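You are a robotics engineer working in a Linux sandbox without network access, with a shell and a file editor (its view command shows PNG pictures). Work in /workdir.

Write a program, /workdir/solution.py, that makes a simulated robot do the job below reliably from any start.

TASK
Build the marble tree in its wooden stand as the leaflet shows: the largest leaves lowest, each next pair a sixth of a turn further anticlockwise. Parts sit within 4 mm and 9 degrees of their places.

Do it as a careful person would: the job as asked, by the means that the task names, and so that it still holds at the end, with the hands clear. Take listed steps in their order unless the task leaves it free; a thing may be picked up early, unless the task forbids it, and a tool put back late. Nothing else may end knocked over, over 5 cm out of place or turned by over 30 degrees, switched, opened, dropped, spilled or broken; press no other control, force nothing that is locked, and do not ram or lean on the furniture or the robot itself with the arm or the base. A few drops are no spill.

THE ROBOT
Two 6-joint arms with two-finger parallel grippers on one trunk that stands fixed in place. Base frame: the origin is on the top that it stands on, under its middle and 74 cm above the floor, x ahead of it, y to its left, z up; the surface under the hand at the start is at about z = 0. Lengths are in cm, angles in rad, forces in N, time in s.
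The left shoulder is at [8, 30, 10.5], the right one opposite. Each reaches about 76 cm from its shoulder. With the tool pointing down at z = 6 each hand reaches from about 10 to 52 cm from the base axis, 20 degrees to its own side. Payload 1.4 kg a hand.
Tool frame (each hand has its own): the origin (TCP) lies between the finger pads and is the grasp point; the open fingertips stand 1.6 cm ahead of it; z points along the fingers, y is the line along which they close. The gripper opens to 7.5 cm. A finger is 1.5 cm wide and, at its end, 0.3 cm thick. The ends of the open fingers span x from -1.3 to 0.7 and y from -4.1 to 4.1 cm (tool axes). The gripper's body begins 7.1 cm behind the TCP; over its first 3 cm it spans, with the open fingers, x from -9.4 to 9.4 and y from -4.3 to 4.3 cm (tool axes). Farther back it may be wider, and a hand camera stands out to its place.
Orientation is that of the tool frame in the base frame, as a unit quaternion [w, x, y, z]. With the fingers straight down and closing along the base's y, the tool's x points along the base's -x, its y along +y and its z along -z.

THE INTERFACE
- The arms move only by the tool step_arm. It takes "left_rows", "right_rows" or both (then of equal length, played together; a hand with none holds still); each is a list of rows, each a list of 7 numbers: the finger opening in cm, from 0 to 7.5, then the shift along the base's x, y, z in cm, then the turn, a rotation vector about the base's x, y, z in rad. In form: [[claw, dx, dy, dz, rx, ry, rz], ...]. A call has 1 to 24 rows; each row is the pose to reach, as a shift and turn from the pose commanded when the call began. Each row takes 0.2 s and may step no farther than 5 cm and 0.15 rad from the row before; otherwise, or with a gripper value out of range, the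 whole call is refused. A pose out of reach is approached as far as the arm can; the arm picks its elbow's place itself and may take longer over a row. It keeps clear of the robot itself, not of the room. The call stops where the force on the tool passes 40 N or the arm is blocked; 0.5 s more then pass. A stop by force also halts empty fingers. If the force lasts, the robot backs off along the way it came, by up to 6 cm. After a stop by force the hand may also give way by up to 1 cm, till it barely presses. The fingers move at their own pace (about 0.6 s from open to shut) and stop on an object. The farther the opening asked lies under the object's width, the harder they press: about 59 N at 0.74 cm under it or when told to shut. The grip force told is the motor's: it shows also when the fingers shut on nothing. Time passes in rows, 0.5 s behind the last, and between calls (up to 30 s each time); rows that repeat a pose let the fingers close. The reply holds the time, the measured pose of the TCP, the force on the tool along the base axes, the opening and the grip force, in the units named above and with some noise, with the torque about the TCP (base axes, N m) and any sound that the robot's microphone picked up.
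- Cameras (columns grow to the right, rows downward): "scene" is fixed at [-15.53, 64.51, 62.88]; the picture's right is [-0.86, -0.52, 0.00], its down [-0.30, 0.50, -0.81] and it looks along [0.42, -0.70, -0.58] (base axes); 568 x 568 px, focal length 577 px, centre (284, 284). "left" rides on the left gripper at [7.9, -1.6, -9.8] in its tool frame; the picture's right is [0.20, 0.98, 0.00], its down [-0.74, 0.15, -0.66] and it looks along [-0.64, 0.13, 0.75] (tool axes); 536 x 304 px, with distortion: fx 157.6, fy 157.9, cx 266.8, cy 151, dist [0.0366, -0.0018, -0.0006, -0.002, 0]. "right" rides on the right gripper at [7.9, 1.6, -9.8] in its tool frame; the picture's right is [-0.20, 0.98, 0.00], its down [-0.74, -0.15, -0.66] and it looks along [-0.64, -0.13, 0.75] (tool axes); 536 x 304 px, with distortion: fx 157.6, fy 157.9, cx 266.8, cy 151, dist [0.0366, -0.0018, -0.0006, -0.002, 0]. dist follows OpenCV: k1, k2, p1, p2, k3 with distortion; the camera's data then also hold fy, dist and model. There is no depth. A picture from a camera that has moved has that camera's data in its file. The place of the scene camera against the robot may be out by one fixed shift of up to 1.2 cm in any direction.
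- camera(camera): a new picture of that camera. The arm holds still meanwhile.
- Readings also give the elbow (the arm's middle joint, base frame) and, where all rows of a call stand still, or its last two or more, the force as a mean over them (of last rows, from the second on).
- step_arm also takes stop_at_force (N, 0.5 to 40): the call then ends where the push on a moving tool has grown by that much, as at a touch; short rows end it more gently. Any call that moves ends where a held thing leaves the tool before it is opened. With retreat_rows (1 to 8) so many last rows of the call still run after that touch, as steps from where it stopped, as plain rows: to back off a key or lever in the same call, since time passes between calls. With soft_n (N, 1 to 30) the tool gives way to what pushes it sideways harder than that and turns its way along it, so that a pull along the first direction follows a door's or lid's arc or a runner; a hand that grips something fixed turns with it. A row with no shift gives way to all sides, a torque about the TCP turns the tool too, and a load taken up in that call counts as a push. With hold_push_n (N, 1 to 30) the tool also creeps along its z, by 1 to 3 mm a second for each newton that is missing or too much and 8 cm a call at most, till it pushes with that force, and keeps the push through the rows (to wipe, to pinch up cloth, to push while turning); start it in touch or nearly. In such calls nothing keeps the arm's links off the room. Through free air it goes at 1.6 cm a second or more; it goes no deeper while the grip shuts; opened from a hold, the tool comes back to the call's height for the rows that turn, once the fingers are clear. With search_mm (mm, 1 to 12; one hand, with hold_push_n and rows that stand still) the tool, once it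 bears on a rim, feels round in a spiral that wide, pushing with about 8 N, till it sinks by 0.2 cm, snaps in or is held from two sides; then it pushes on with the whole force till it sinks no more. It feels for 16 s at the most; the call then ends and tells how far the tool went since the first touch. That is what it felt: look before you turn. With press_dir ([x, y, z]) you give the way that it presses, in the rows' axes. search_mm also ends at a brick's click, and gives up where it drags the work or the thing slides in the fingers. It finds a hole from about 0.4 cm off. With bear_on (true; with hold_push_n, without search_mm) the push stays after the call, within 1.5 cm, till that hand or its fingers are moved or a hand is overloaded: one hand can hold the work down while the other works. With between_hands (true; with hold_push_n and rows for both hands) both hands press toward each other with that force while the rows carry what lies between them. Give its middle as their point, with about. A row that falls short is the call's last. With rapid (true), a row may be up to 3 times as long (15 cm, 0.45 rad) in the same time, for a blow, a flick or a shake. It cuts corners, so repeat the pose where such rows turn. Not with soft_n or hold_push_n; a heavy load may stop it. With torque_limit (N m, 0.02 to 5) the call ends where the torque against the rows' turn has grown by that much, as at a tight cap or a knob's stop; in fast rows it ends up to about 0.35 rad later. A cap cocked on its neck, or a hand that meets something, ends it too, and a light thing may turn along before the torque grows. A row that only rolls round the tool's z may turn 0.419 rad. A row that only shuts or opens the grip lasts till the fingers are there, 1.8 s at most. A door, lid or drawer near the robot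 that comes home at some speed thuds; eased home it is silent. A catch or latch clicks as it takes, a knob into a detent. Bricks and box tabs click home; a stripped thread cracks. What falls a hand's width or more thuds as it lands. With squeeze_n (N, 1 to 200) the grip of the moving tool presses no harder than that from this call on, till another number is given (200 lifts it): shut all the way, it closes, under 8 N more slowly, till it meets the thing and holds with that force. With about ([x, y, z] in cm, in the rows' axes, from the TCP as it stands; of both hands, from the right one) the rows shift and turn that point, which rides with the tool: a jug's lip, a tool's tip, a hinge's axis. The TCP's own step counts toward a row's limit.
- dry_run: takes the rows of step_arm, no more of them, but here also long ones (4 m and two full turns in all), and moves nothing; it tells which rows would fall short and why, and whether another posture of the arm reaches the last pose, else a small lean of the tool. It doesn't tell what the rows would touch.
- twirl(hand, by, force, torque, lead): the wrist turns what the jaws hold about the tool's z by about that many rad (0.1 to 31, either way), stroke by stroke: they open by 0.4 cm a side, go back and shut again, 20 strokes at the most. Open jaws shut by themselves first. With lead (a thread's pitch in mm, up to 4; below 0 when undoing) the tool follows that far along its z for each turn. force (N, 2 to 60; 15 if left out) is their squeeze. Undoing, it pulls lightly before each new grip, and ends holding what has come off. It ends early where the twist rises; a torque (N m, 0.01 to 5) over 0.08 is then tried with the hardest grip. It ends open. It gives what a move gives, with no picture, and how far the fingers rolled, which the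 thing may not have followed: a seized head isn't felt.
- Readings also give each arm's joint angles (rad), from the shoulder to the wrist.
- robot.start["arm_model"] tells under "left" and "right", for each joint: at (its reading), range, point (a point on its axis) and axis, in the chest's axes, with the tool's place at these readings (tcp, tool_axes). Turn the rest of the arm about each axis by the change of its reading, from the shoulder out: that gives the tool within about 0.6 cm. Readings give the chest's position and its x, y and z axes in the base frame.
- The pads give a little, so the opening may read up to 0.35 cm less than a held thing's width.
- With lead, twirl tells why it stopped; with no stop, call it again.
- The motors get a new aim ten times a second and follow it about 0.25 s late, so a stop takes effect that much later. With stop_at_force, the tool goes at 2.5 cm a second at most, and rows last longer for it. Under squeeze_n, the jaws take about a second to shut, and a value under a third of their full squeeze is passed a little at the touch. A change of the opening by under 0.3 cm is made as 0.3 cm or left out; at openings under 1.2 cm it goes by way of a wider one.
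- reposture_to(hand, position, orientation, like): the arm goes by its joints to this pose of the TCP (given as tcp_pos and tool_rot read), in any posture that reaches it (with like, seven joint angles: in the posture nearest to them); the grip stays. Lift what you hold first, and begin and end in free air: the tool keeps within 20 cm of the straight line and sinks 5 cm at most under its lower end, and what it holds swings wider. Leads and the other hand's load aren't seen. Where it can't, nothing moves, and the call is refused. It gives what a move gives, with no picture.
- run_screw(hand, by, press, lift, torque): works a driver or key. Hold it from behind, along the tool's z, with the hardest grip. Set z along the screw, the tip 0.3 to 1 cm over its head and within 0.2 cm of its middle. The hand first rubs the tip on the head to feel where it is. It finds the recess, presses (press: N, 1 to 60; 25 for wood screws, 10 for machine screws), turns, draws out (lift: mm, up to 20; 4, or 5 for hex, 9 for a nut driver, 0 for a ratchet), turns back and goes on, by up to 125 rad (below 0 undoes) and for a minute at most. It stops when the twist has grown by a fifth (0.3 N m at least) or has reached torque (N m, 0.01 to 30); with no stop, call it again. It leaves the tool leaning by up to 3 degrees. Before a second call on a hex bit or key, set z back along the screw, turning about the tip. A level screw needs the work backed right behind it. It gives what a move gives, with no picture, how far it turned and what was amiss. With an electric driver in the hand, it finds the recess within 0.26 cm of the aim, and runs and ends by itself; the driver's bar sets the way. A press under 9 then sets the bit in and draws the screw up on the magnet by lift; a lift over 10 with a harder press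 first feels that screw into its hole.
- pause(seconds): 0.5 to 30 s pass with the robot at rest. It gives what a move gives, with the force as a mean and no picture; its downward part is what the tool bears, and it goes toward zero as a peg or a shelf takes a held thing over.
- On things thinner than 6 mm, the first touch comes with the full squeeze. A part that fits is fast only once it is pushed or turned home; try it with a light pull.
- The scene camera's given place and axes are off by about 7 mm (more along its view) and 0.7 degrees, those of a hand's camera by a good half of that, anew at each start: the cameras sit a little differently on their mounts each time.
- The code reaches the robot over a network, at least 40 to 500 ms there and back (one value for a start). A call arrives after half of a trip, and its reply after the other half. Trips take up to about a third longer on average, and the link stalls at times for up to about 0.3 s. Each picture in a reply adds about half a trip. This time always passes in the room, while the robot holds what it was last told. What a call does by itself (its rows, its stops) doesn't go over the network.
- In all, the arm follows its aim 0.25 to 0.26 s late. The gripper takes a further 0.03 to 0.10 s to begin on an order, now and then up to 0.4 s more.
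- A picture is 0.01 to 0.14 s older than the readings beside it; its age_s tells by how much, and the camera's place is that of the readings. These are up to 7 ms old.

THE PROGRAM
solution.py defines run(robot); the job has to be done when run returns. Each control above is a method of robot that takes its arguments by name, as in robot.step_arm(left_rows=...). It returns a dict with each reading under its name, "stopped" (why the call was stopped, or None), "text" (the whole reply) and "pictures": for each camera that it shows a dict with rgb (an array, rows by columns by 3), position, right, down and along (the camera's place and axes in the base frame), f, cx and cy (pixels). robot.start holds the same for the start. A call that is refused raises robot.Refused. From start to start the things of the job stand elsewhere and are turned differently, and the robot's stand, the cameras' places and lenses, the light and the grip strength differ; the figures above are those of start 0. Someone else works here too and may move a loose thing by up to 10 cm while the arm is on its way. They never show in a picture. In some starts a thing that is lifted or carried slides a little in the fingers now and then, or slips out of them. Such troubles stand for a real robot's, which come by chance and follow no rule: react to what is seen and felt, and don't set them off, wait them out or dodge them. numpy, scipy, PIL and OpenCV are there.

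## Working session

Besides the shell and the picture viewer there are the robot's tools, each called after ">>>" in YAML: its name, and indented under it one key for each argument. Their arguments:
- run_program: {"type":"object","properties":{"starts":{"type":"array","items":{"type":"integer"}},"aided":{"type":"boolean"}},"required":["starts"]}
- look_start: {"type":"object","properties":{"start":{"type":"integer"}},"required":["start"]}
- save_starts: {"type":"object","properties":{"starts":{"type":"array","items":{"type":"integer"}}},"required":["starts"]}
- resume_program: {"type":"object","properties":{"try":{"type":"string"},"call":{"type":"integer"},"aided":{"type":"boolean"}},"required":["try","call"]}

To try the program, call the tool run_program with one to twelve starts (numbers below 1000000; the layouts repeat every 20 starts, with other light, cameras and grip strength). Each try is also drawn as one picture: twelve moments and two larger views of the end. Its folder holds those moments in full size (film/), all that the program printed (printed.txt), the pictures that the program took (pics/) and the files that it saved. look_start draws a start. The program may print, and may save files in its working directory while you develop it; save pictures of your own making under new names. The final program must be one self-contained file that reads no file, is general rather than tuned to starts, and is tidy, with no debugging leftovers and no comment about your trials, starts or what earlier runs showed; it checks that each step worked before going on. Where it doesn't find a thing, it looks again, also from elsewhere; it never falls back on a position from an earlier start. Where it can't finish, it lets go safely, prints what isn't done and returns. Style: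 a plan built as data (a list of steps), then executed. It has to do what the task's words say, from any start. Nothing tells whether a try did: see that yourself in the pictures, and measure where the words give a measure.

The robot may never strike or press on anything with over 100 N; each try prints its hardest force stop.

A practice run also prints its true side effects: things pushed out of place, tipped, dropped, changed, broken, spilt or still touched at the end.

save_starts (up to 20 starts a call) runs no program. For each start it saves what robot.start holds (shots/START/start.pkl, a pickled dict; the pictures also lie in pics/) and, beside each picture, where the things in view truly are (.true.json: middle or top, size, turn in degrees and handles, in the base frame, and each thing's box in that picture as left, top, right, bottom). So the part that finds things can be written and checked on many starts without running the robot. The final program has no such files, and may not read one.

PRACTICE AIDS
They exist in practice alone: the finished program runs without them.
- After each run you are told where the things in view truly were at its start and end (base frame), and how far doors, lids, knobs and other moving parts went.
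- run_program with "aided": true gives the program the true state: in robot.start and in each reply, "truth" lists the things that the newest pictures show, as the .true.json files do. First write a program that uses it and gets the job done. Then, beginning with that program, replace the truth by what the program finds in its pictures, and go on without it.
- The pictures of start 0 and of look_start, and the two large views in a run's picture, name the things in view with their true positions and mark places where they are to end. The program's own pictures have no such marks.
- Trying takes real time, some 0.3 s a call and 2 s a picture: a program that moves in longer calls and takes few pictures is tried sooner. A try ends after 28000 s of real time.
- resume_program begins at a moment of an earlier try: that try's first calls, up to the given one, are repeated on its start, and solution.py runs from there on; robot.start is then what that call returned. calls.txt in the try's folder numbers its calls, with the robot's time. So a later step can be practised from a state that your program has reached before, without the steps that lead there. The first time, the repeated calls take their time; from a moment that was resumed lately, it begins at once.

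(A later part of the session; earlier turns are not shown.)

>>> run_program:
  starts: [122,123,124,125,126,127,128,129,130,131,132,133]
  aided: true

```text
start 122: the program ran to its end; ended at 782 s after 492 calls; force stops 0; side effects: none; picture: runs/032_start122/film.png
truly, at the start (base frame, cm): tree stand middle [28.0, -7.6, 1.4], turned -95.0 degrees; trunk piece middle [25.9, -25.0, 2.3], turned -95.0 degrees; purple leaf pair middle [30.1, 14.8, 1.0], turned -97.0 degrees; trunk piece middle [24.9, -31.1, 2.3], turned -114.0 degrees; blue leaf pair middle [23.2, 28.1, 1.0], turned -90.0 degrees; trunk piece middle [23.8, -37.2, 2.3], turned -78.0 degrees; green leaf pair middle [38.6, 27.7, 1.0], turned -99.0 degrees; trunk piece middle [32.1, -26.0, 2.3], turned -91.0 degrees; yellow leaf pair middle [37.7, 12.5, 1.0], turned -88.0 degrees; trunk piece middle [31.0, -32.1, 2.3], turned -106.0 degrees; orange leaf pair middle [22.3, 12.9, 1.0], turned -101.0 degrees; trunk piece middle [29.9, -38.2, 2.3], turned -83.0 degrees; red leaf pair middle [31.0, 30.0, 1.0], turned -86.0 degrees; pink bud middle [37.1, -33.2, 2.5], turned -90.0 degrees; trunk tray middle [31.0, -32.1, 0.5], turned -100.0 degrees; leaf tray middle [30.5, 20.9, 0.5], turned -94.0 degrees
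truly, at the end (base frame, cm): tree stand middle [28.0, -7.6, 1.4], turned -95.0 degrees; purple leaf pair middle [28.0, -7.7, 3.6], turned -95.0 degrees; blue leaf pair middle [28.0, -7.7, 6.2], turned 145.0 degrees; green leaf pair middle [28.1, -7.7, 8.7], turned -155.0 degrees; trunk piece middle [28.1, -7.7, 16.4], turned -35.0 degrees; yellow leaf pair middle [28.1, -7.7, 11.3], turned -95.0 degrees; orange leaf pair middle [28.1, -7.7, 13.9], turned 145.0 degrees; trunk piece middle [28.1, -7.7, 13.8], turned 25.0 degrees; red leaf pair middle [28.1, -7.7, 16.5], turned -155.0 degrees; pink bud middle [28.1, -7.7, 19.2], turned -35.0 degrees; trunk tray middle [31.0, -32.1, 0.5], turned -100.0 degrees; leaf tray middle [30.5, 20.9, 0.5], turned -94.0 degrees; shirt basket middle [36.5, -60.5, 4.5], turned 180.0 degrees; yellow t-shirt middle [37.4, -60.8, 3.6], its own corners (two of the hem, then the upper outer ends) [[37.0, -52.9, 0.5], [37.8, -60.1, 0.5], [27.6, -65.7, 0.5], [45.1, -55.3, 0.5]], the middle of its top edge [35.1, -69.2, 0.9], 20% lying open; marble tree leaflet middle [58.7, -20.7, 13.3], turned -93.0 degrees
Done: the marble tree is built.

start 123: the program ran to its end; ended at 989 s after 591 calls; force stops 0; side effects: none; picture: runs/032_start123/film.png
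truly, at the start (base frame, cm): tree stand middle [29.4, -8.3, 1.4], turned -86.0 degrees; trunk piece middle [25.3, -30.3, 2.3], turned -85.0 degrees; purple leaf pair middle [31.0, 13.9, 1.0], turned -93.0 degrees; trunk piece middle [25.2, -36.5, 2.3], turned -104.0 degrees; blue leaf pair middle [23.3, 26.7, 1.0], turned -86.0 degrees; trunk piece middle [25.2, -42.7, 2.3], turned -68.0 degrees; green leaf pair middle [38.7, 27.3, 1.0], turned -95.0 degrees; trunk piece middle [31.5, -30.4, 2.3], turned -81.0 degrees; yellow leaf pair middle [38.7, 12.1, 1.0], turned -84.0 degrees; trunk piece middle [31.4, -36.6, 2.3], turned -96.0 degrees; orange leaf pair middle [23.3, 11.5, 1.0], turned -97.0 degrees; trunk piece middle [31.4, -42.8, 2.3], turned -73.0 degrees; red leaf pair middle [31.0, 29.1, 1.0], turned -82.0 degrees; pink bud middle [37.6, -36.6, 2.5], turned -80.0 degrees; trunk tray middle [31.4, -36.6, 0.5], turned -90.0 degrees; marble tree leaflet middle [56.4, -23.0, 13.3], turned -99.0 degrees
truly, at the end (base frame, cm): tree stand middle [29.4, -8.3, 1.4], turned -86.0 degrees; purple leaf pair middle [29.4, -8.3, 3.6], turned -84.0 degrees; blue leaf pair middle [29.4, -8.4, 6.2], turned 156.0 degrees; green leaf pair middle [29.4, -8.4, 8.7], turned -143.0 degrees; trunk piece middle [29.4, -8.4, 8.6], turned -24.0 degrees; yellow leaf pair middle [29.4, -8.3, 11.3], turned -83.0 degrees; trunk piece middle [29.4, -8.4, 13.8], turned -23.0 degrees; orange leaf pair middle [29.4, -8.4, 13.9], turned 157.0 degrees; trunk piece middle [29.5, -8.4, 16.4], turned 37.0 degrees; red leaf pair middle [29.4, -8.4, 16.5], turned -143.0 degrees; pink bud middle [29.5, -8.3, 19.2], turned -24.0 degrees; trunk tray middle [31.4, -36.6, 0.5], turned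 -90.0 degrees; leaf tray middle [31.0, 20.0, 0.5], turned -90.0 degrees; shirt basket middle [36.5, -60.5, 4.5], turned 180.0 degrees; yellow t-shirt middle [37.4, -60.8, 3.6], its own corners (two of the hem, then the upper outer ends) [[37.0, -52.9, 0.5], [37.8, -60.1, 0.5], [27.6, -65.7, 0.5], [45.1, -55.3, 0.5]], the middle of its top edge [35.1, -69.2, 0.9], 20% lying open; marble tree leaflet middle [56.4, -23.0, 13.3], turned -99.0 degrees
Done: the marble tree is built.

start 124: the program ran to its end; ended at 1432 s after 908 calls; force stops 0; side effects: none; picture: runs/032_start124/film.png
truly, at the start (base frame, cm): tree stand middle [28.8, -7.7, 1.4], turned -179.0 degrees; trunk piece middle [21.5, -30.3, 2.3], turned -74.0 degrees; purple leaf pair middle [30.4, 13.4, 1.0], turned -90.0 degrees; trunk piece middle [22.7, -36.4, 2.3], turned -93.0 degrees; blue leaf pair middle [22.1, 25.8, 1.0], turned -83.0 degrees; trunk piece middle [23.8, -42.5, 2.3], turned -57.0 degrees; green leaf pair middle [37.5, 27.1, 1.0], turned -92.0 degrees; trunk piece middle [27.6, -29.2, 2.3], turned -70.0 degrees; yellow leaf pair middle [38.1, 11.9, 1.0], turned -81.0 degrees; trunk piece middle [28.8, -35.3, 2.3], turned -85.0 degrees; orange leaf pair middle [22.8, 10.6, 1.0], turned -94.0 degrees; trunk piece middle [29.9, -41.4, 2.3], turned -62.0 degrees; red leaf pair middle [29.7, 28.6, 1.0], turned -79.0 degrees; pink bud middle [34.9, -34.1, 2.5], turned -69.0 degrees; marble tree leaflet middle [55.0, -24.8, 13.3], turned -87.0 degrees; trunk tray middle [28.8, -35.3, 0.5], turned -79.0 degrees
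truly, at the end (base frame, cm): tree stand middle [28.8, -7.7, 1.4], turned -179.0 degrees; purple leaf pair middle [28.8, -7.7, 3.6], turned -179.0 degrees; blue leaf pair middle [28.8, -7.7, 6.2], turned -118.0 degrees; trunk piece middle [28.9, -7.7, 11.2], turned 2.0 degrees; green leaf pair middle [28.8, -7.7, 8.7], turned 122.0 degrees; yellow leaf pair middle [28.9, -7.8, 11.3], turned -178.0 degrees; trunk piece middle [28.9, -7.8, 13.8], turned -58.0 degrees; orange leaf pair middle [28.9, -7.8, 13.9], turned -118.0 degrees; trunk piece middle [28.9, -7.8, 16.4], turned 2.0 degrees; red leaf pair middle [28.9, -7.8, 16.5], turned 122.0 degrees; pink bud middle [28.9, -7.8, 19.2], turned 1.0 degrees; trunk tray middle [28.8, -35.3, 0.5], turned -79.0 degrees; leaf tray middle [30.1, 19.5, 0.5], turned -87.0 degrees; shirt basket middle [36.5, -60.5, 4.5], turned 180.0 degrees; yellow t-shirt middle [37.4, -60.8, 3.6], its own corners (two of the hem, then the upper outer ends) [[37.0, -52.9, 0.5], [37.8, -60.1, 0.5], [27.6, -65.7, 0.5], [45.1, -55.3, 0.5]], the middle of its top edge [35.1, -69.2, 0.9], 20% lying open; marble tree leaflet middle [55.0, -24.8, 13.3], turned -87.0 degrees
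Done: the marble tree is built.

start 125: the program ran to its end; ended at 869 s after 499 calls; force stops 0; side effects: none; picture: runs/032_start125/film.png
truly, at the start (base frame, cm): tree stand middle [24.6, -13.8, 1.4], turned -83.0 degrees; trunk piece middle [16.6, -34.3, 2.3], turned -71.0 degrees; purple leaf pair middle [25.3, 8.9, 1.0], turned -89.0 degrees; trunk piece middle [18.1, -40.3, 2.3], turned -90.0 degrees; blue leaf pair middle [16.7, 21.1, 1.0], turned -82.0 degrees; trunk piece middle [19.6, -46.3, 2.3], turned -54.0 degrees; green leaf pair middle [32.1, 22.8, 1.0], turned -91.0 degrees; trunk piece middle [22.6, -32.7, 2.3], turned -67.0 degrees; yellow leaf pair middle [33.1, 7.6, 1.0], turned -80.0 degrees; trunk piece middle [24.1, -38.7, 2.3], turned -82.0 degrees; orange leaf pair middle [17.8, 6.0, 1.0], turned -93.0 degrees; trunk piece middle [25.7, -44.7, 2.3], turned -59.0 degrees; red leaf pair middle [24.3, 24.1, 1.0], turned -78.0 degrees; pink bud middle [30.1, -37.2, 2.5], turned -66.0 degrees; trunk tray middle [24.1, -38.7, 0.5], turned -76.0 degrees; shirt basket middle [31.5, -65.5, 4.5], turned 180.0 degrees
truly, at the end (base frame, cm): tree stand middle [24.6, -13.8, 1.4], turned -83.0 degrees; trunk piece middle [24.6, -13.8, 16.4], turned 37.0 degrees; purple leaf pair middle [24.6, -13.8, 3.6], turned -83.0 degrees; blue leaf pair middle [24.6, -13.8, 6.2], turned 157.0 degrees; trunk piece middle [24.6, -13.8, 8.6], turned 97.0 degrees; green leaf pair middle [24.6, -13.8, 8.7], turned -143.0 degrees; trunk piece middle [24.6, -13.8, 13.8], turned -83.0 degrees; yellow leaf pair middle [24.6, -13.8, 11.3], turned -83.0 degrees; orange leaf pair middle [24.6, -13.8, 13.9], turned 157.0 degrees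; red leaf pair middle [24.7, -13.8, 16.5], turned -142.0 degrees; pink bud middle [24.7, -13.8, 19.2], turned -23.0 degrees; trunk tray middle [23.9, -39.0, 0.5], turned -75.0 degrees; leaf tray middle [24.9, 15.0, 0.5], turned -86.0 degrees; marble tree leaflet middle [52.8, -27.4, 13.3], turned -78.0 degrees; yellow t-shirt middle [32.4, -65.8, 3.6], its own corners (two of the hem, then the upper outer ends) [[32.0, -57.9, 0.5], [32.8, -65.1, 0.5], [22.6, -70.7, 0.5], [40.1, -60.3, 0.5]], the middle of its top edge [30.1, -74.2, 0.9], 20% lying open; shirt basket middle [31.5, -65.5, 4.5], turned 180.0 degrees
Done: the marble tree is built.

start 126: the program ran to its end; ended at 824 s after 452 calls; force stops 0; side effects: none; picture: runs/032_start126/film.png
truly, at the start (base frame, cm): tree stand middle [32.3, -9.0, 1.4], turned -94.0 degrees; trunk piece middle [21.7, -30.1, 2.3], turned -84.0 degrees; purple leaf pair middle [29.8, 13.3, 1.0], turned -95.0 degrees; trunk piece middle [21.8, -36.3, 2.3], turned -103.0 degrees; blue leaf pair middle [22.6, 26.4, 1.0], turned -88.0 degrees; trunk piece middle [21.9, -42.5, 2.3], turned -67.0 degrees; green leaf pair middle [38.0, 26.4, 1.0], turned -97.0 degrees; trunk piece middle [27.9, -30.0, 2.3], turned -80.0 degrees; yellow leaf pair middle [37.4, 11.2, 1.0], turned -86.0 degrees; trunk piece middle [28.0, -36.2, 2.3], turned -95.0 degrees; orange leaf pair middle [22.0, 11.2, 1.0], turned -99.0 degrees; trunk piece middle [28.1, -42.4, 2.3], turned -72.0 degrees; red leaf pair middle [30.4, 28.5, 1.0], turned -84.0 degrees; pink bud middle [34.2, -36.1, 2.5], turned -79.0 degrees; trunk tray middle [28.0, -36.2, 0.5], turned -89.0 degrees; leaf tray middle [30.0, 19.4, 0.5], turned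 -92.0 degrees
truly, at the end (base frame, cm): tree stand middle [32.3, -9.0, 1.4], turned -94.0 degrees; trunk piece middle [32.3, -9.0, 6.0], turned 26.0 degrees; purple leaf pair middle [32.4, -9.0, 3.6], turned -94.0 degrees; blue leaf pair middle [32.4, -9.0, 6.2], turned 146.0 degrees; trunk piece middle [32.4, -9.0, 11.2], turned 86.0 degrees; green leaf pair middle [32.4, -9.0, 8.7], turned -154.0 degrees; trunk piece middle [32.4, -9.1, 16.4], turned -34.0 degrees; yellow leaf pair middle [32.4, -9.0, 11.3], turned -94.0 degrees; trunk piece middle [32.4, -9.0, 8.6], turned -34.0 degrees; orange leaf pair middle [32.3, -9.0, 13.9], turned 146.0 degrees; trunk piece middle [32.3, -9.0, 13.8], turned 26.0 degrees; red leaf pair middle [32.4, -9.1, 16.5], turned -154.0 degrees; pink bud middle [32.4, -9.1, 19.2], turned -34.0 degrees; trunk tray middle [28.0, -36.2, 0.5], turned -89.0 degrees; leaf tray middle [30.0, 19.4, 0.5], turned -92.0 degrees; shirt basket middle [36.5, -60.5, 4.5], turned 180.0 degrees
Done: the marble tree is built.

start 127: the program ran to its end; ended at 829 s after 505 calls; force stops 0; side effects: none; picture: runs/032_start127/film.png
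truly, at the start (base frame, cm): tree stand middle [32.2, -6.8, 1.4], turned -94.0 degrees; trunk piece middle [21.8, -29.6, 2.3], turned -77.0 degrees; purple leaf pair middle [31.0, 13.9, 1.0], turned -93.0 degrees; trunk piece middle [22.6, -35.8, 2.3], turned -96.0 degrees; blue leaf pair middle [23.3, 26.7, 1.0], turned -86.0 degrees; trunk piece middle [23.4, -41.9, 2.3], turned -60.0 degrees; green leaf pair middle [38.7, 27.3, 1.0], turned -95.0 degrees; trunk piece middle [27.9, -28.8, 2.3], turned -73.0 degrees; yellow leaf pair middle [38.7, 12.1, 1.0], turned -84.0 degrees; trunk piece middle [28.8, -35.0, 2.3], turned -88.0 degrees; orange leaf pair middle [23.3, 11.5, 1.0], turned -97.0 degrees; trunk piece middle [29.6, -41.1, 2.3], turned -65.0 degrees; red leaf pair middle [31.0, 29.1, 1.0], turned -82.0 degrees; pink bud middle [34.9, -34.1, 2.5], turned -72.0 degrees; trunk tray middle [28.8, -35.0, 0.5], turned -82.0 degrees; marble tree leaflet middle [56.5, -23.5, 13.3], turned -92.0 degrees
truly, at the end (base frame, cm): tree stand middle [32.2, -6.8, 1.4], turned -94.0 degrees; trunk piece middle [32.2, -6.8, 6.0], turned 26.0 degrees; purple leaf pair middle [32.2, -6.8, 3.6], turned -94.0 degrees; blue leaf pair middle [32.2, -6.8, 6.2], turned 146.0 degrees; trunk piece middle [32.2, -6.8, 13.8], turned 87.0 degrees; green leaf pair middle [32.2, -6.8, 8.7], turned -154.0 degrees; trunk piece middle [32.2, -6.8, 8.6], turned -34.0 degrees; yellow leaf pair middle [32.2, -6.8, 11.3], turned -93.0 degrees; orange leaf pair middle [32.2, -6.8, 13.9], turned -33.0 degrees; trunk piece middle [32.2, -6.8, 16.4], turned 27.0 degrees; red leaf pair middle [32.2, -6.8, 16.5], turned -153.0 degrees; pink bud middle [32.2, -6.8, 19.2], turned -33.0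 degrees; trunk tray middle [28.8, -35.0, 0.5], turned -82.0 degrees; leaf tray middle [31.0, 20.0, 0.5], turned -90.0 degrees; shirt basket middle [36.5, -60.5, 4.5], turned 180.0 degrees; yellow t-shirt middle [37.4, -60.8, 3.6], its own corners (two of the hem, then the upper outer ends) [[37.0, -52.9, 0.5], [37.8, -60.1, 0.5], [27.6, -65.7, 0.5], [45.1, -55.3, 0.5]], the middle of its top edge [35.1, -69.2, 0.9], 20% lying open
Done: the marble tree is built.

start 128: the program ran to its end; ended at 944 s after 555 calls; force stops 0; side effects: none; picture: runs/032_start128/film.png
truly, at the start (base frame, cm): tree stand middle [34.1, -10.7, 1.4], turned -91.0 degrees; trunk piece middle [25.6, -27.0, 2.3], turned -97.0 degrees; purple leaf pair middle [30.3, 14.8, 1.0], turned -100.0 degrees; trunk piece middle [24.3, -33.1, 2.3], turned -116.0 degrees; blue leaf pair middle [24.1, 28.4, 1.0], turned -93.0 degrees; trunk piece middle [23.0, -39.2, 2.3], turned -80.0 degrees; green leaf pair middle [39.5, 27.3, 1.0], turned -102.0 degrees; trunk piece middle [31.7, -28.3, 2.3], turned -93.0 degrees; yellow leaf pair middle [37.8, 12.2, 1.0], turned -91.0 degrees; trunk piece middle [30.4, -34.4, 2.3], turned -108.0 degrees; orange leaf pair middle [22.4, 13.3, 1.0], turned -104.0 degrees; trunk piece middle [29.1, -40.5, 2.3], turned -85.0 degrees; red leaf pair middle [32.1, 29.9, 1.0], turned -89.0 degrees; pink bud middle [36.4, -35.7, 2.5], turned -92.0 degrees; trunk tray middle [30.4, -34.4, 0.5], turned -102.0 degrees; leaf tray middle [31.0, 20.9, 0.5], turned -97.0 degrees
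truly, at the end (base frame, cm): tree stand middle [34.1, -10.7, 1.4], turned -91.0 degrees; trunk piece middle [34.1, -10.7, 6.0], turned -91.0 degrees; purple leaf pair middle [34.1, -10.7, 3.6], turned -91.0 degrees; trunk piece middle [34.1, -10.7, 3.4], turned -91.0 degrees; blue leaf pair middle [34.1, -10.7, 6.2], turned 148.0 degrees; trunk piece middle [34.1, -10.7, 8.6], turned 28.0 degrees; green leaf pair middle [34.1, -10.7, 8.7], turned -152.0 degrees; trunk piece middle [34.1, -10.7, 13.8], turned -31.0 degrees; yellow leaf pair middle [34.1, -10.7, 11.3], turned -91.0 degrees; trunk piece middle [34.1, -10.7, 11.2], turned -32.0 degrees; orange leaf pair middle [34.1, -10.7, 13.9], turned 149.0 degrees; trunk piece middle [34.1, -10.7, 16.4], turned 29.0 degrees; red leaf pair middle [34.2, -10.7, 16.5], turned -152.0 degrees; pink bud middle [34.2, -10.7, 19.2], turned -32.0 degrees; trunk tray middle [30.4, -34.4, 0.5], turned -102.0 degrees; leaf tray middle [31.0, 20.9, 0.5], turned -97.0 degrees
Done: the marble tree is built.

start 129: the program ran to its end; ended at 803 s after 469 calls; force stops 0; side effects: none; picture: runs/032_start129/film.png
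truly, at the start (base frame, cm): tree stand middle [30.0, -3.4, 1.4], turned -80.0 degrees; trunk piece middle [24.3, -22.0, 2.3], turned -96.0 degrees; purple leaf pair middle [31.0, 18.9, 1.0], turned -93.0 degrees; trunk piece middle [23.2, -28.1, 2.3], turned -115.0 degrees; blue leaf pair middle [23.3, 31.7, 1.0], turned -86.0 degrees; trunk piece middle [22.0, -34.2, 2.3], turned -79.0 degrees; green leaf pair middle [38.7, 32.3, 1.0], turned -95.0 degrees; trunk piece middle [30.4, -23.2, 2.3], turned -92.0 degrees; yellow leaf pair middle [38.7, 17.1, 1.0], turned -84.0 degrees; trunk piece middle [29.2, -29.3, 2.3], turned -107.0 degrees; orange leaf pair middle [23.3, 16.5, 1.0], turned -97.0 degrees; trunk piece middle [28.1, -35.4, 2.3], turned -84.0 degrees; red leaf pair middle [31.0, 34.1, 1.0], turned -82.0 degrees; pink bud middle [35.3, -30.5, 2.5], turned -91.0 degrees; leaf tray middle [31.0, 25.0, 0.5], turned -90.0 degrees; trunk tray middle [29.2, -29.3, 0.5], turned -101.0 degrees
truly, at the end (base frame, cm): tree stand middle [30.0, -3.4, 1.4], turned -80.0 degrees; purple leaf pair middle [30.0, -3.4, 3.6], turned -80.0 degrees; blue leaf pair middle [30.0, -3.4, 6.2], turned 160.0 degrees; green leaf pair middle [30.0, -3.4, 8.7], turned -140.0 degrees; trunk piece middle [30.0, -3.5, 16.4], turned -20.0 degrees; yellow leaf pair middle [30.0, -3.4, 11.3], turned -80.0 degrees; trunk piece middle [30.0, -3.4, 8.6], turned -20.0 degrees; orange leaf pair middle [30.1, -3.4, 13.9], turned -20.0 degrees; trunk piece middle [30.0, -3.4, 13.8], turned 40.0 degrees; red leaf pair middle [30.0, -3.4, 16.5], turned -140.0 degrees; pink bud middle [30.0, -3.5, 19.2], turned -20.0 degrees; trunk tray middle [29.2, -29.3, 0.5], turned -101.0 degrees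; leaf tray middle [31.0, 25.0, 0.5], turned -90.0 degrees; yellow t-shirt middle [37.4, -55.8, 3.6], its own corners (two of the hem, then the upper outer ends) [[37.0, -47.9, 0.5], [37.8, -55.1, 0.5], [27.6, -60.7, 0.5], [45.1, -50.3, 0.5]], the middle of its top edge [35.1, -64.2, 0.9], 20% lying open; shirt basket middle [36.5, -55.5, 4.5], turned 180.0 degrees; marble tree leaflet middle [57.4, -9.9, 13.3], turned -81.0 degrees
Done: the marble tree is built.

start 130: the program ran to its end; ended at 1029 s after 594 calls; force stops 0; side effects: none; picture: runs/032_start130/film.png
truly, at the start (base frame, cm): tree stand middle [21.5, -8.4, 1.4], turned -7.0 degrees; trunk piece middle [22.2, -27.1, 2.3], turned -85.0 degrees; purple leaf pair middle [25.7, 14.8, 1.0], turned -92.0 degrees; trunk piece middle [22.3, -33.3, 2.3], turned -104.0 degrees; blue leaf pair middle [17.8, 27.5, 1.0], turned -85.0 degrees; trunk piece middle [22.3, -39.5, 2.3], turned -68.0 degrees; green leaf pair middle [33.2, 28.4, 1.0], turned -94.0 degrees; trunk piece middle [28.4, -27.1, 2.3], turned -81.0 degrees; yellow leaf pair middle [33.4, 13.2, 1.0], turned -83.0 degrees; trunk piece middle [28.5, -33.3, 2.3], turned -96.0 degrees; orange leaf pair middle [18.0, 12.3, 1.0], turned -96.0 degrees; trunk piece middle [28.5, -39.5, 2.3], turned -73.0 degrees; red leaf pair middle [25.5, 30.0, 1.0], turned -81.0 degrees; pink bud middle [34.7, -33.3, 2.5], turned -80.0 degrees; trunk tray middle [28.5, -33.3, 0.5], turned -90.0 degrees; leaf tray middle [25.6, 20.9, 0.5], turned -89.0 degrees
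truly, at the end (base frame, cm): tree stand middle [21.5, -8.4, 1.4], turned -7.0 degrees; trunk piece middle [21.5, -8.4, 3.4], turned -67.0 degrees; purple leaf pair middle [21.5, -8.4, 3.6], turned 176.0 degrees; trunk piece middle [21.5, -8.4, 6.0], turned 53.0 degrees; blue leaf pair middle [21.5, -8.4, 6.2], turned -127.0 degrees; trunk piece middle [21.5, -8.4, 13.8], turned 56.0 degrees; green leaf pair middle [21.5, -8.4, 8.7], turned 114.0 degrees; trunk piece middle [21.5, -8.4, 11.2], turned -5.0 degrees; yellow leaf pair middle [21.5, -8.4, 11.3], turned 176.0 degrees; orange leaf pair middle [21.5, -8.4, 13.9], turned -124.0 degrees; trunk piece middle [21.6, -8.4, 16.4], turned -4.0 degrees; red leaf pair middle [21.6, -8.4, 16.5], turned 116.0 degrees; pink bud middle [21.6, -8.4, 19.2], turned -4.0 degrees; trunk tray middle [28.5, -33.3, 0.5], turned -90.0 degrees; leaf tray middle [25.6, 20.9, 0.5], turned -89.0 degrees; yellow t-shirt middle [32.4, -60.8, 3.6], its own corners (two of the hem, then the upper outer ends) [[32.0, -52.9, 0.5], [32.8, -60.1, 0.5], [22.6, -65.7, 0.5], [40.1, -55.3, 0.5]], the middle of its top edge [30.1, -69.2, 0.9], 20% lying open
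Done: the marble tree is built.

start 131: the program ran to its end; ended at 865 s after 485 calls; force stops 0; side effects: none; picture: runs/032_start131/film.png
truly, at the start (base frame, cm): tree stand middle [28.7, -7.2, 1.4], turned -88.0 degrees; trunk piece middle [23.9, -26.8, 2.3], turned -93.0 degrees; purple leaf pair middle [29.0, 14.7, 1.0], turned -98.0 degrees; trunk piece middle [23.0, -33.0, 2.3], turned -112.0 degrees; blue leaf pair middle [22.3, 28.1, 1.0], turned -91.0 degrees; trunk piece middle [22.1, -39.1, 2.3], turned -76.0 degrees; green leaf pair middle [37.7, 27.5, 1.0], turned -100.0 degrees; trunk piece middle [30.0, -27.7, 2.3], turned -89.0 degrees; yellow leaf pair middle [36.5, 12.3, 1.0], turned -89.0 degrees; trunk piece middle [29.1, -33.9, 2.3], turned -104.0 degrees; orange leaf pair middle [21.1, 12.9, 1.0], turned -102.0 degrees; trunk piece middle [28.3, -40.0, 2.3], turned -81.0 degrees; red leaf pair middle [30.2, 29.9, 1.0], turned -87.0 degrees; pink bud middle [35.3, -34.8, 2.5], turned -88.0 degrees; trunk tray middle [29.1, -33.9, 0.5], turned -98.0 degrees; leaf tray middle [29.5, 20.8, 0.5], turned -95.0 degrees
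truly, at the end (base frame, cm): tree stand middle [28.6, -7.2, 1.4], turned -88.0 degrees; purple leaf pair middle [28.7, -7.3, 3.6], turned -88.0 degrees; blue leaf pair middle [28.7, -7.3, 6.2], turned 152.0 degrees; green leaf pair middle [28.7, -7.3, 8.7], turned -148.0 degrees; trunk piece middle [28.7, -7.3, 13.8], turned -28.0 degrees; yellow leaf pair middle [28.7, -7.3, 11.3], turned -88.0 degrees; trunk piece middle [28.7, -7.3, 8.6], turned -28.0 degrees; orange leaf pair middle [28.7, -7.3, 13.9], turned 152.0 degrees; trunk piece middle [28.7, -7.3, 16.4], turned 32.0 degrees; red leaf pair middle [28.7, -7.3, 16.5], turned -148.0 degrees; pink bud middle [28.7, -7.3, 19.2], turned -89.0 degrees; trunk tray middle [29.1, -33.9, 0.5], turned -98.0 degrees; leaf tray middle [29.5, 20.8, 0.5], turned -95.0 degrees; shirt basket middle [36.5, -60.5, 4.5], turned 180.0 degrees; yellow t-shirt middle [37.4, -60.8, 3.6], its own corners (two of the hem, then the upper outer ends) [[37.0, -52.9, 0.5], [37.8, -60.1, 0.5], [27.6, -65.7, 0.5], [45.1, -55.3, 0.5]], the middle of its top edge [35.1, -69.2, 0.9], 20% lying open; marble tree leaflet middle [57.0, -21.4, 13.3], turned -96.0 degrees
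Done: the marble tree is built.

start 132: the program ran to its end; ended at 727 s after 448 calls; force stops 0; side effects: none; picture: runs/032_start132/film.png
truly, at the start (base frame, cm): tree stand middle [32.0, -9.6, 1.4], turned -179.0 degrees; trunk piece middle [27.2, -30.0, 2.3], turned -88.0 degrees; purple leaf pair middle [29.4, 13.5, 1.0], turned -101.0 degrees; trunk piece middle [26.8, -36.1, 2.3], turned -107.0 degrees; blue leaf pair middle [23.6, 27.3, 1.0], turned -94.0 degrees; trunk piece middle [26.5, -42.3, 2.3], turned -71.0 degrees; green leaf pair middle [38.9, 25.6, 1.0], turned -103.0 degrees; trunk piece middle [33.3, -30.3, 2.3], turned -84.0 degrees; yellow leaf pair middle [36.7, 10.6, 1.0], turned -92.0 degrees; trunk piece middle [33.0, -36.5, 2.3], turned -99.0 degrees; orange leaf pair middle [21.4, 12.2, 1.0], turned -105.0 degrees; trunk piece middle [32.7, -42.7, 2.3], turned -76.0 degrees; red leaf pair middle [31.6, 28.5, 1.0], turned -90.0 degrees; pink bud middle [39.2, -36.8, 2.5], turned -83.0 degrees; trunk tray middle [33.0, -36.5, 0.5], turned -93.0 degrees; marble tree leaflet middle [57.3, -23.9, 13.3], turned -92.0 degrees
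truly, at the end (base frame, cm): tree stand middle [32.0, -9.6, 1.4], turned -179.0 degrees; purple leaf pair middle [32.0, -9.6, 3.6], turned -179.0 degrees; blue leaf pair middle [32.1, -9.6, 6.2], turned -119.0 degrees; trunk piece middle [32.0, -9.6, 8.6], turned 1.0 degrees; green leaf pair middle [32.1, -9.6, 8.7], turned 121.0 degrees; trunk piece middle [32.1, -9.6, 11.2], turned -59.0 degrees; yellow leaf pair middle [32.1, -9.6, 11.3], turned -179.0 degrees; orange leaf pair middle [32.0, -9.6, 13.9], turned -119.0 degrees; trunk piece middle [32.0, -9.6, 16.4], turned 1.0 degrees; red leaf pair middle [32.0, -9.6, 16.5], turned 121.0 degrees; pink bud middle [32.0, -9.6, 19.2], turned -59.0 degrees; trunk tray middle [33.0, -36.5, 0.5], turned -93.0 degrees; leaf tray middle [30.3, 19.5, 0.5], turned -98.0 degrees; shirt basket middle [36.5, -60.5, 4.5], turned 180.0 degrees; yellow t-shirt middle [37.4, -60.8, 3.6], its own corners (two of the hem, then the upper outer ends) [[37.0, -52.9, 0.5], [37.8, -60.1, 0.5], [27.6, -65.7, 0.5], [45.1, -55.3, 0.5]], the middle of its top edge [35.1, -69.2, 0.9], 20% lying open; marble tree leaflet middle [57.3, -23.9, 13.3], turned -92.0 degrees
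Done: the marble tree is built.

start 133: the program ran to its end; ended at 910 s after 553 calls; force stops 0; side effects: none; picture: runs/032_start133/film.png
truly, at the start (base frame, cm): tree stand middle [28.6, -8.6, 1.4], turned -173.0 degrees; trunk piece middle [24.6, -28.2, 2.3], turned -90.0 degrees; purple leaf pair middle [30.2, 13.4, 1.0], turned -96.0 degrees; trunk piece middle [24.1, -34.4, 2.3], turned -109.0 degrees; blue leaf pair middle [23.1, 26.5, 1.0], turned -89.0 degrees; trunk piece middle [23.6, -40.6, 2.3], turned -73.0 degrees; green leaf pair middle [38.5, 26.4, 1.0], turned -98.0 degrees; trunk piece middle [30.8, -28.8, 2.3], turned -86.0 degrees; yellow leaf pair middle [37.9, 11.2, 1.0], turned -87.0 degrees; trunk piece middle [30.3, -34.9, 2.3], turned -101.0 degrees; orange leaf pair middle [22.4, 11.3, 1.0], turned -100.0 degrees; trunk piece middle [29.8, -41.1, 2.3], turned -78.0 degrees; red leaf pair middle [30.9, 28.6, 1.0], turned -85.0 degrees; pink bud middle [36.5, -35.5, 2.5], turned -85.0 degrees; trunk tray middle [30.3, -34.9, 0.5], turned -95.0 degrees; leaf tray middle [30.5, 19.5, 0.5], turned -93.0 degrees
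truly, at the end (base frame, cm): tree stand middle [28.6, -8.6, 1.4], turned -173.0 degrees; trunk piece middle [28.6, -8.6, 3.4], turned -113.0 degrees; purple leaf pair middle [28.6, -8.6, 3.6], turned -173.0 degrees; trunk piece middle [28.6, -8.6, 6.0], turned 7.0 degrees; blue leaf pair middle [28.6, -8.6, 6.2], turned -113.0 degrees; trunk piece middle [28.7, -8.6, 13.8], turned 68.0 degrees; green leaf pair middle [28.7, -8.6, 8.7], turned 128.0 degrees; yellow leaf pair middle [28.6, -8.6, 11.3], turned -172.0 degrees; trunk piece middle [28.7, -8.6, 11.2], turned -52.0 degrees; orange leaf pair middle [28.7, -8.6, 13.9], turned -113.0 degrees; trunk piece middle [28.7, -8.6, 16.4], turned 7.0 degrees; red leaf pair middle [28.7, -8.7, 16.5], turned 128.0 degrees; pink bud middle [28.7, -8.6, 19.2], turned -53.0 degrees; trunk tray middle [30.3, -34.9, 0.5], turned -95.0 degrees; leaf tray middle [30.5, 19.4, 0.5], turned -93.0 degrees; yellow t-shirt middle [37.4, -60.8, 3.6], its own corners (two of the hem, then the upper outer ends) [[37.0, -52.9, 0.5], [37.8, -60.1, 0.5], [27.6, -65.7, 0.5], [45.1, -55.3, 0.5]], the middle of its top edge [35.1, -69.2, 0.9], 20% lying open
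Done: the marble tree is built.
```

```bash
cd /workdir; for d in runs/032_*; do echo "$d: $(grep -a -E '^(Trouble|Trying|   STOP|   SHORT)' $d/debug.txt | cut -c1-70 | tr '\n' '|')"; done; cat view/t16_*.txt | cut -c1-230
```

```text
runs/032_start122: Trouble: the green leaf pair has been moved.|Trouble: the green leaf pair does not go onto the peg.|
runs/032_start123: Trouble: the blue leaf pair does not go onto the peg.|
runs/032_start124: Trouble: the trunk piece is not where it was seen.|Trouble: the yellow leaf pair does not go onto the peg.|Trouble: the yellow leaf pair does not go onto the peg.|Trouble: the yellow leaf pair does not go onto the peg.|   SHORT 574 out of reach, approached as far as the arm can: row 6 (ro|Trying another viewpoint: the arm fell short.|Trouble: the yellow leaf pair does not go onto the peg.|
runs/032_start125: Trying another viewpoint: there is no free way.|Trying another viewpoint: there is no free way.|Trying another viewpoint: there is no free way.|Trouble: the orange leaf pair is not where it was seen.|
runs/032_start126: 
runs/032_start127: Trouble: the green leaf pair does not go onto the peg.|
runs/032_start128: Trouble: the red leaf pair is not where it was seen.|
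runs/032_start129: 
runs/032_start130: Trying another viewpoint: there is no free way.|   SHORT 506 out of reach, approached as far as the arm can: row 8 (ro|Trying another viewpoint: the arm fell short.|
runs/032_start131: 
runs/032_start132: 
runs/032_start133: 
1000 L4 s2 r4.2 lean82 at[29. -4.] True tree 13>4>14 picks 21 92s 3xno hand can take the bud.
1 L9 s5 r7.3 lean0 at[23. -1.] True tree 13>4>14 picks 20 94s 3xno hand can take the bud.
2 L16 s0 r3.5 lean82 at[26.  3.] True tree 13>2>14 picks 26 107s 3xno hand can take the bud.
3 L16 s0 r6.1 lean82 at[28.  6.] True tree 13>6>14 picks 17 65s 3xno hand can take the bud.
4 L14 s1 r7.2 lean82 at[33. -2.] True tree 13>4>14 picks 21 68s 3xno hand can take the bud.
5 L13 s4 r5.3 lean82 at[29. -3.] True tree 13>4>14 picks 20 60s 3xno hand can take the bud.
6 L8 s0 r4.9 lean82 at[38. -8.] True tree 13>6>14 picks 17 60s 3xno hand can take the bud.
7 L18 s4 r6.3 lean82 at[34.  7.] True tree 13>6>14 picks 17 56s 3xno hand can take the bud.
8 L14 s5 r5.5 lean82 at[29. -3.] True tree 13>4>14 picks 20 62s 3xno hand can take the bud.
9 L8 s0 r5.3 lean82 at[ 29. -12.] True tree 13>4>14 picks 21 76s 3xno hand can take the bud.
10 L15 s0 r6.1 lean82 at[ 37. -13.] True tree 13>6>14 picks 18 58s 3xno hand can take the bud.
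11 L2 s1 r6.3 lean82 at[23. -4.] True tree 13>4>14 picks 21 76s 3xno hand can take the bud.
12 L12 s5 r6.6 lean0 at[37. -5.] True tree 13>13>14 picks 2 9s 
1013 L2 s0 r5.9 lean82 at[ 22. -10.] True tree 13>6>14 picks 17 55s 3xno hand can take the bud.
1000 L4 s2 r4.2 lean0 at[ 31. -11.] True tree 6>6>7 picks 2 7s 
1 L9 s5 r5.4 lean0 at[33.  1.] True tree 12>6>13 picks 14 36s 3xno hand can take the red leaf pair.
2 L16 s0 r3.5 lean180 at[26.  3.] False tree 2>1>1 picks 1 35s 18xthe fingers did not get hold of the purple leaf pair.
3 L16 s0 r3.1 lean180 at[20.  2.] False tree 2>1>1 picks 1 34s 18xthe fingers did not get hold of the purple leaf pair.
4 L14 s1 r4.0 lean180 at[32. -5.] False tree 4>1>4 picks 33 165s 18xthe fingers did not get hold of the blue leaf pair.
5 L13 s4 r4.3 lean0 at[33. -7.] True tree 10>2>11 picks 18 52s 3xno hand can take the orange leaf pair.
6 L8 s0 r3.3 lean0 at[ 36. -14.] True tree 2>2>3 picks 1 3s 
7 L18 s4 r5.6 lean180 at[28.  9.] True tree 10>1>11 picks 21 69s 3xno hand can take the orange leaf pair.
8 L14 s5 r5.3 lean0 at[26. -6.] True tree 12>6>13 picks 14 50s 3xno hand can take the red leaf pair.
9 L8 s0 r3.9 lean180 at[ 36. -14.] False tree 2>1>1 picks 1 32s 18xthe fingers did not get hold of the purple leaf pair.
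10 L15 s0 r3.7 lean180 at[30. -6.] False tree 2>1>1 picks 1 72s 18xthe fingers did not get hold of the purple leaf pair.
11 L2 s1 r3.1 lean180 at[31. -8.] True tree 4>4>5 picks 3 35s 
12 L12 s5 r3.6 lean0 at[34. -7.] True tree 12>4>13 picks 18 49s 3xno hand can take the red leaf pair.
1013 L2 s0 r3.4 lean180 at[31. -9.] False tree 2>1>1 picks 1 44s 18xthe fingers did not get hold of the purple leaf pair.
1000 L4 s2 r4.2 lean108 at[29. -4.] True tree 5>4>6 picks 5 32s 3xno hand can take the trunk piece.
1 L9 s5 r7.3 lean0 at[23. -1.] True tree 11>8>12 picks 8 39s 3xno hand can take the trunk piece.
2 L16 s0 r3.5 lean108 at[26.  3.] True tree 1>1>2 picks 2 8s 
3 L16 s0 r6.1 lean108 at[28.  6.] True tree 1>1>2 picks 2 13s 
4 L14 s1 r7.2 lean108 at[33. -2.] True tree 3>3>4 picks 3 25s 
5 L13 s4 r4.3 lean108 at[33. -7.] True tree 9>2>10 picks 17 64s 3xno hand can take the trunk piece.
6 L8 s0 r4.9 lean108 at[38. -8.] True tree 1>1>2 picks 2 8s 
7 L18 s4 r4.0 lean108 at[25.  3.] True tree 9>2>10 picks 17 70s 3xno hand can take the trunk piece.
8 L14 s5 r5.5 lean108 at[29. -3.] True tree 11>4>12 picks 18 71s 3xno hand can take the trunk piece.
9 L8 s0 r7.1 lean108 at[ 36. -17.] True tree 1>1>2 picks 3 14s 
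10 L15 s0 r6.6 lean108 at[ 40. -10.] True tree 1>1>2 picks 2 6s 
11 L2 s1 r6.3 lean108 at[23. -4.] True tree 3>3>4 picks 2 12s 
12 L12 s5 r6.6 lean0 at[37. -5.] True tree 11>4>12 picks 16 46s 3xno hand can take the trunk piece.
1013 L2 s0 r5.4 lean108 at[ 29. -13.] True tree 1>1>2 picks 2 9s 
```

```bash
cd /workdir; awk '/== put on the yellow/,/== put on trunk piece 5/' runs/032_start124/debug.txt | grep -a -v -E '^    settle' | cut -c1-170 | head -75
```

```text
== put on the yellow leaves call325 t=530.1 real=1248
  move left cost 1.34 true w2.8 at [38.1  12.2   0.36] lean 1 (tilt 24 side -0 head 8) to [28.81 -7.48 10.79] lean 0 (tilt 25 side -0 head -88) cpu 62
  look#65 call328 l yel0.94 red0.90
      ABS [ 0.01  0.31 -0.04 -1.08  0.7   0.  ]
  look#66 call330 l yel0.93 red0.77
      ABS [ 0.01  0.3  -0.04 -0.98  0.76  0.  ]
    grasp call332 miss [ 0.05 -0.04  0.18] [-0.14 -0.09 -0.02] lead [-0.09 -0.04 -0.51] F [0.0, -0.8, 1.8] w 3.75
    grasp call333 miss [ 0.05 -0.04  0.15] [-0.14 -0.09 -0.02] lead [-0.09 -0.04 -0.51] F [-0.6, 0.2, 3.9] w 3.75
  look#67 call341 lr sta0.79 pur0.88 blu0.85 gre0.88 yel0.92 ora0.95 bud0.99 tru0.86 tru0.75 tru0.91 |246/261 233/281 51/61 212/216
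      REL [0.03 0.08 0.04 0.53] lean [2.95 1.  ] host [-0.54  0.25  0.  ]
  look#68 call344 lr sta0.80 pur0.87 blu0.80 gre0.90 yel0.86 ora0.91 bud1.00 tru0.85 tru0.78 tru0.97 |228/261 258/297 54/64 215/223
      REL [-0.02  0.03  0.    0.33] lean [0.46 2.  ] host [-0.57  0.25  0.  ]
    line_up call344 miss [-0.02 -0.14  0.  ] [ 0.    0.29 -0.13] lead [-0.1  -0.08  0.41] F [1.6, -1.1, 0.5] w 2.64
  look#69 call347 lr sta0.79 pur0.87 blu0.84 gre0.91 yel0.88 ora0.91 bud0.98 tru0.88 tru0.75 tru0.92 |234/261 261/297 54/64 215/223
      REL [ 0.02  0.06 -0.    0.38] lean [0.57 2.  ] host [-0.6   0.27  0.  ]
    line_up call347 miss [-0.07 -0.17 -0.  ] [ 0.03  0.41 -0.04] lead [-0.07 -0.07  0.43] F [1.1, -1.3, 0.4] w 2.64
  look#70 call352 lr sta0.78 pur0.90 blu0.83 gre0.90 yel0.87 ora0.91 bud0.97 tru0.86 tru0.79 tru0.94 |232/261 269/300 49/63 209/224
      REL [ 0.03  0.07 -0.03  0.28] lean [0.66 2.  ] host [-0.6   0.27  0.  ]
    line_up call352 miss [-0.07 -0.16  0.07] [ 0.01  0.51 -0.07] lead [-0.02 -0.1   0.45] F [1.2, 0.0, 1.0] w 2.64
  look#71 call355 lr sta0.77 pur0.90 blu0.83 gre0.89 yel0.87 ora0.91 bud0.97 tru0.89 tru0.79 tru0.97 |236/261 264/299 46/62 214/225
      REL [ 0.01  0.07 -0.04  0.29] lean [0.65 2.  ] host [-0.62  0.27  0.  ]
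    line_up call355 miss [-0.03 -0.09  0.06] [-0.27  0.29 -0.04] lead [-0.01 -0.12  0.42] F [0.8, -1.0, 0.0] w 2.64
    go call356 miss [-0.07 -0.    1.28] [-0.15  0.01 -0.06] lead [-0.01 -0.12  0.42] F [1.1, -1.3, 1.5] w 2.64
    go call357 miss [0.01 0.02 1.15] [-0.08 -1.05  0.04] lead [-0.01 -0.12  0.42] F [1.8, -0.3, 6.0] w 2.64
    go call358 miss [0.02 0.02 1.12] [-0.09 -2.06 -0.22] lead [-0.01 -0.12  0.42] F [1.0, 0.6, 4.7] w 2.64
    put_on call358 miss [0.02 0.02 1.12] [-0.09 -2.06 -0.22] lead [-0.01 -0.12  0.42] F [1.0, 0.6, 4.7] w 2.64
  look#72 call362 lr sta0.73 pur0.88 blu0.80 gre0.89 yel0.81 ora0.93 bud0.98 tru0.87 tru0.82 tru0.96 |222/262 270/304 34/57 225/238
      REL [ 0.04  0.06  0.03 -0.26] lean [0.56 2.  ] host [-0.48  0.29  0.  ]
  look#73 call365 lr sta0.73 pur0.85 blu0.79 gre0.91 yel0.84 ora0.91 bud0.99 tru0.87 tru0.81 tru0.95 |224/262 259/292 49/61 216/225
      REL [ 0.02 -0.04 -0.05  0.03] lean [0.72 2.  ] host [-0.48  0.3   0.  ]
    line_up call365 miss [-0.06 -0.18  0.05] [-0.36  0.22 -0.17] lead [-0.02 -0.11  0.38] F [1.2, -1.3, 0.6] w 2.64
  look#74 call370 lr sta0.73 pur0.85 blu0.85 gre0.91 yel0.85 ora0.93 bud0.99 tru0.89 tru0.81 tru0.97 |224/262 263/293 50/61 216/225
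      REL [ 0.02  0.02 -0.03  0.05] lean [0.78 2.  ] host [-0.5   0.28  0.  ]
    line_up call370 miss [-0.04 -0.2   0.07] [-0.41  0.27 -0.12] lead [-0.02 -0.07  0.4 ] F [1.5, -1.6, 0.5] w 2.64
  look#75 call373 lr sta0.76 pur0.87 blu0.80 gre0.89 yel0.83 ora0.87 bud0.97 tru0.86 tru0.81 tru0.94 |222/262 263/301 47/62 212/223
      REL [ 0.02  0.04 -0.02  0.05] lean [0.81 2.  ] host [-0.5   0.29  0.  ]
    line_up call373 miss [-0.06 -0.19 -0.02] [-0.4   0.33 -0.08] lead [-0.01 -0.06  0.43] F [1.8, -1.3, 0.5] w 2.64
  look#76 call380 lr sta0.73 pur0.88 blu0.80 gre0.90 yel0.86 ora0.95 bud1.00 tru0.86 tru0.81 tru0.94 |230/262 261/299 47/62 214/221
      REL [ 0.04  0.02  0.05 -0.13] lean [0.7 2. ] host [-0.51  0.28  0.  ]
    line_up call380 miss [-0.03 -0.18 -0.05] [-0.25  0.34 -0.23] lead [-0.01 -0.11  0.39] F [0.4, -1.1, 1.2] w 2.64
    go call381 miss [ 0.39 -0.02  2.28] [-0.19 -1.72 -0.18] lead [-0.01 -0.11  0.39] F [1.0, -1.2, 4.8] w 2.64
    go call382 miss [ 0.2  -0.1   2.25] [ 0.01 -1.93 -0.29] lead [-0.01 -0.11  0.39] F [0.7, -0.4, 4.5] w 2.64
    go call383 miss [ 0.34 -0.12  2.26] [-0.24 -1.87 -0.33] lead [-0.01 -0.11  0.39] F [1.2, 0.4, 4.3] w 2.64
    put_on call383 miss [ 0.34 -0.12  2.26] [-0.24 -1.87 -0.33] lead [-0.01 -0.11  0.39] F [1.2, 0.4, 4.3] w 2.64
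  look#77 call387 lr sta0.75 pur0.87 blu0.81 gre0.92 yel0.84 ora0.95 bud1.00 tru0.86 tru0.82 tru0.97 |228/262 274/305 39/57 227/234
      REL [-0.03  0.09  0.   -1.42] lean [0.53 2.  ] host [0.44 0.3  0.  ]
  look#78 call394 lr sta0.77 pur0.89 blu0.82 gre0.92 yel0.83 ora0.89 bud0.99 tru0.89 tru0.76 tru0.95 |226/262 268/298 44/63 210/220
      REL [-0.08  0.15 -0.01 -1.06] lean [0.75 2.  ] host [0.43 0.31 0.  ]
    line_up call394 miss [-0.07 -0.18 -0.11] [-0.13  0.44 -0.22] lead [-0.01 -0.07  0.45] F [1.1, -1.3, 0.9] w 2.64
  look#79 call400 lr sta0.77 pur0.87 blu0.80 gre0.88 yel0.82 ora0.91 bud0.99 tru0.92 tru0.81 tru0.93 |225/262 253/296 44/61 213/224
      REL [-0.08  0.14 -0.03 -1.04] lean [0.75 2.  ] host [0.42 0.33 0.  ]
    line_up call400 miss [-0.05 -0.19  0.07] [-0.04  0.46 -0.15] lead [-0.04 -0.13  0.44] F [1.4, -1.2, 0.3] w 2.64
  look#80 call404 lr sta0.77 pur0.89 blu0.82 gre0.89 yel0.84 ora0.91 bud0.97 tru0.91 tru0.79 tru0.94 |226/262 259/297 41/60 213/224
      REL [-0.04  0.09  0.02 -1.03] lean [0.61 2.  ] host [0.34 0.33 0.  ]
    line_up call404 miss [ 0.01 -0.18  0.12] [-0.09  0.27 -0.16] lead [-0.04 -0.13  0.42] F [1.1, -1.7, 0.4] w 2.64
  look#81 call407 lr sta0.74 pur0.88 blu0.84 gre0.87 yel0.85 ora0.95 bud0.99 tru0.93 tru0.78 tru0.97 |227/262 256/295 47/62 209/222
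      REL [-0.06  0.12 -0.   -1.  ] lean [0.64 2.  ] host [0.33 0.33 0.  ]
    line_up call407 miss [-0.02 -0.18 -0.  ] [-0.08  0.31 -0.11] lead [-0.04 -0.13  0.45] F [2.0, -2.0, 1.0] w 2.64
    go call408 miss [ 0.37 -0.07  2.26] [-0.02 -1.74 -0.08] lead [-0.04 -0.13  0.45] F [1.5, -0.9, 4.4] w 2.64
    go call409 miss [ 0.18 -0.16  2.25] [-0.16 -2.05 -0.28] lead [-0.04 -0.13  0.45] F [0.7, 0.7, 1.6] w 2.64
    go call410 miss [ 0.38 -0.22  2.29] [-0.39 -2.12 -0.39] lead [-0.04 -0.13  0.45] F [1.4, -1.3, 3.2] w 2.64
    put_on call410 miss [ 0.38 -0.22  2.29] [-0.39 -2.12 -0.39] lead [-0.04 -0.13  0.45] F [1.4, -1.3, 3.2] w 2.64
Trouble: the yellow leaf pair does not go onto the peg.
  look#82 call418 lr sta0.93 pur0.84 blu0.74 gre0.90 yel0.84 ora0.72 tru0.82 tru0.98 |218/263 266/300 86/93 374/390
      REL [ 0.06  0.1  -0.02 -0.2 ] lean [0.62 2.  ] host [-0.52  0.3   0.  ]
  look#83 call423 lr sta0.96 pur0.83 blu0.68 gre0.88 yel0.86 ora0.85 tru0.77 tru0.94 |223/263 251/297 85/95 354/376
      REL [0.05 0.06 0.02 0.33] lean [0.65 2.  ] host [-0.54  0.28  0.  ]
    line_up call423 miss [-0.05 -0.15  0.12] [-0.4   0.06  0.09] lead [-0.01 -0.08  0.39] F [1.3, -0.9, 0.4] w 2.64
  look#84 call429 lr sta0.95 pur0.83 blu0.71 gre0.90 yel0.86 ora0.78 tru0.76 tru0.95 |225/262 261/302 83/95 358/375
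      REL [ 0.    0.18 -0.05  0.15] lean [0.51 2.  ] host [-0.57  0.26  0.  ]
    line_up call429 miss [-0.09 -0.18  0.05] [-0.2   0.14 -0.12] lead [ 0.01 -0.13  0.43] F [1.2, -1.6, 1.2] w 2.64
  look#85 call434 lr sta0.95 pur0.84 blu0.71 gre0.87 yel0.89 ora0.85 tru0.79 tru0.94 |228/262 247/296 92/97 350/373
      REL [ 0.05  0.09 -0.02  0.24] lean [0.45 2.  ] host [-0.58  0.25  0.  ]
    line_up call434 miss [ 0.01 -0.19 -0.02] [-0.16  0.13 -0.03] lead [-0.02 -0.12  0.45] F [1.5, -2.4, 0.8] w 2.64
  look#86 call437 lr sta0.95 pur0.86 blu0.75 gre0.91 yel0.86 ora0.93 tru0.80 tru0.96 |225/262 260/299 83/95 361/374
```

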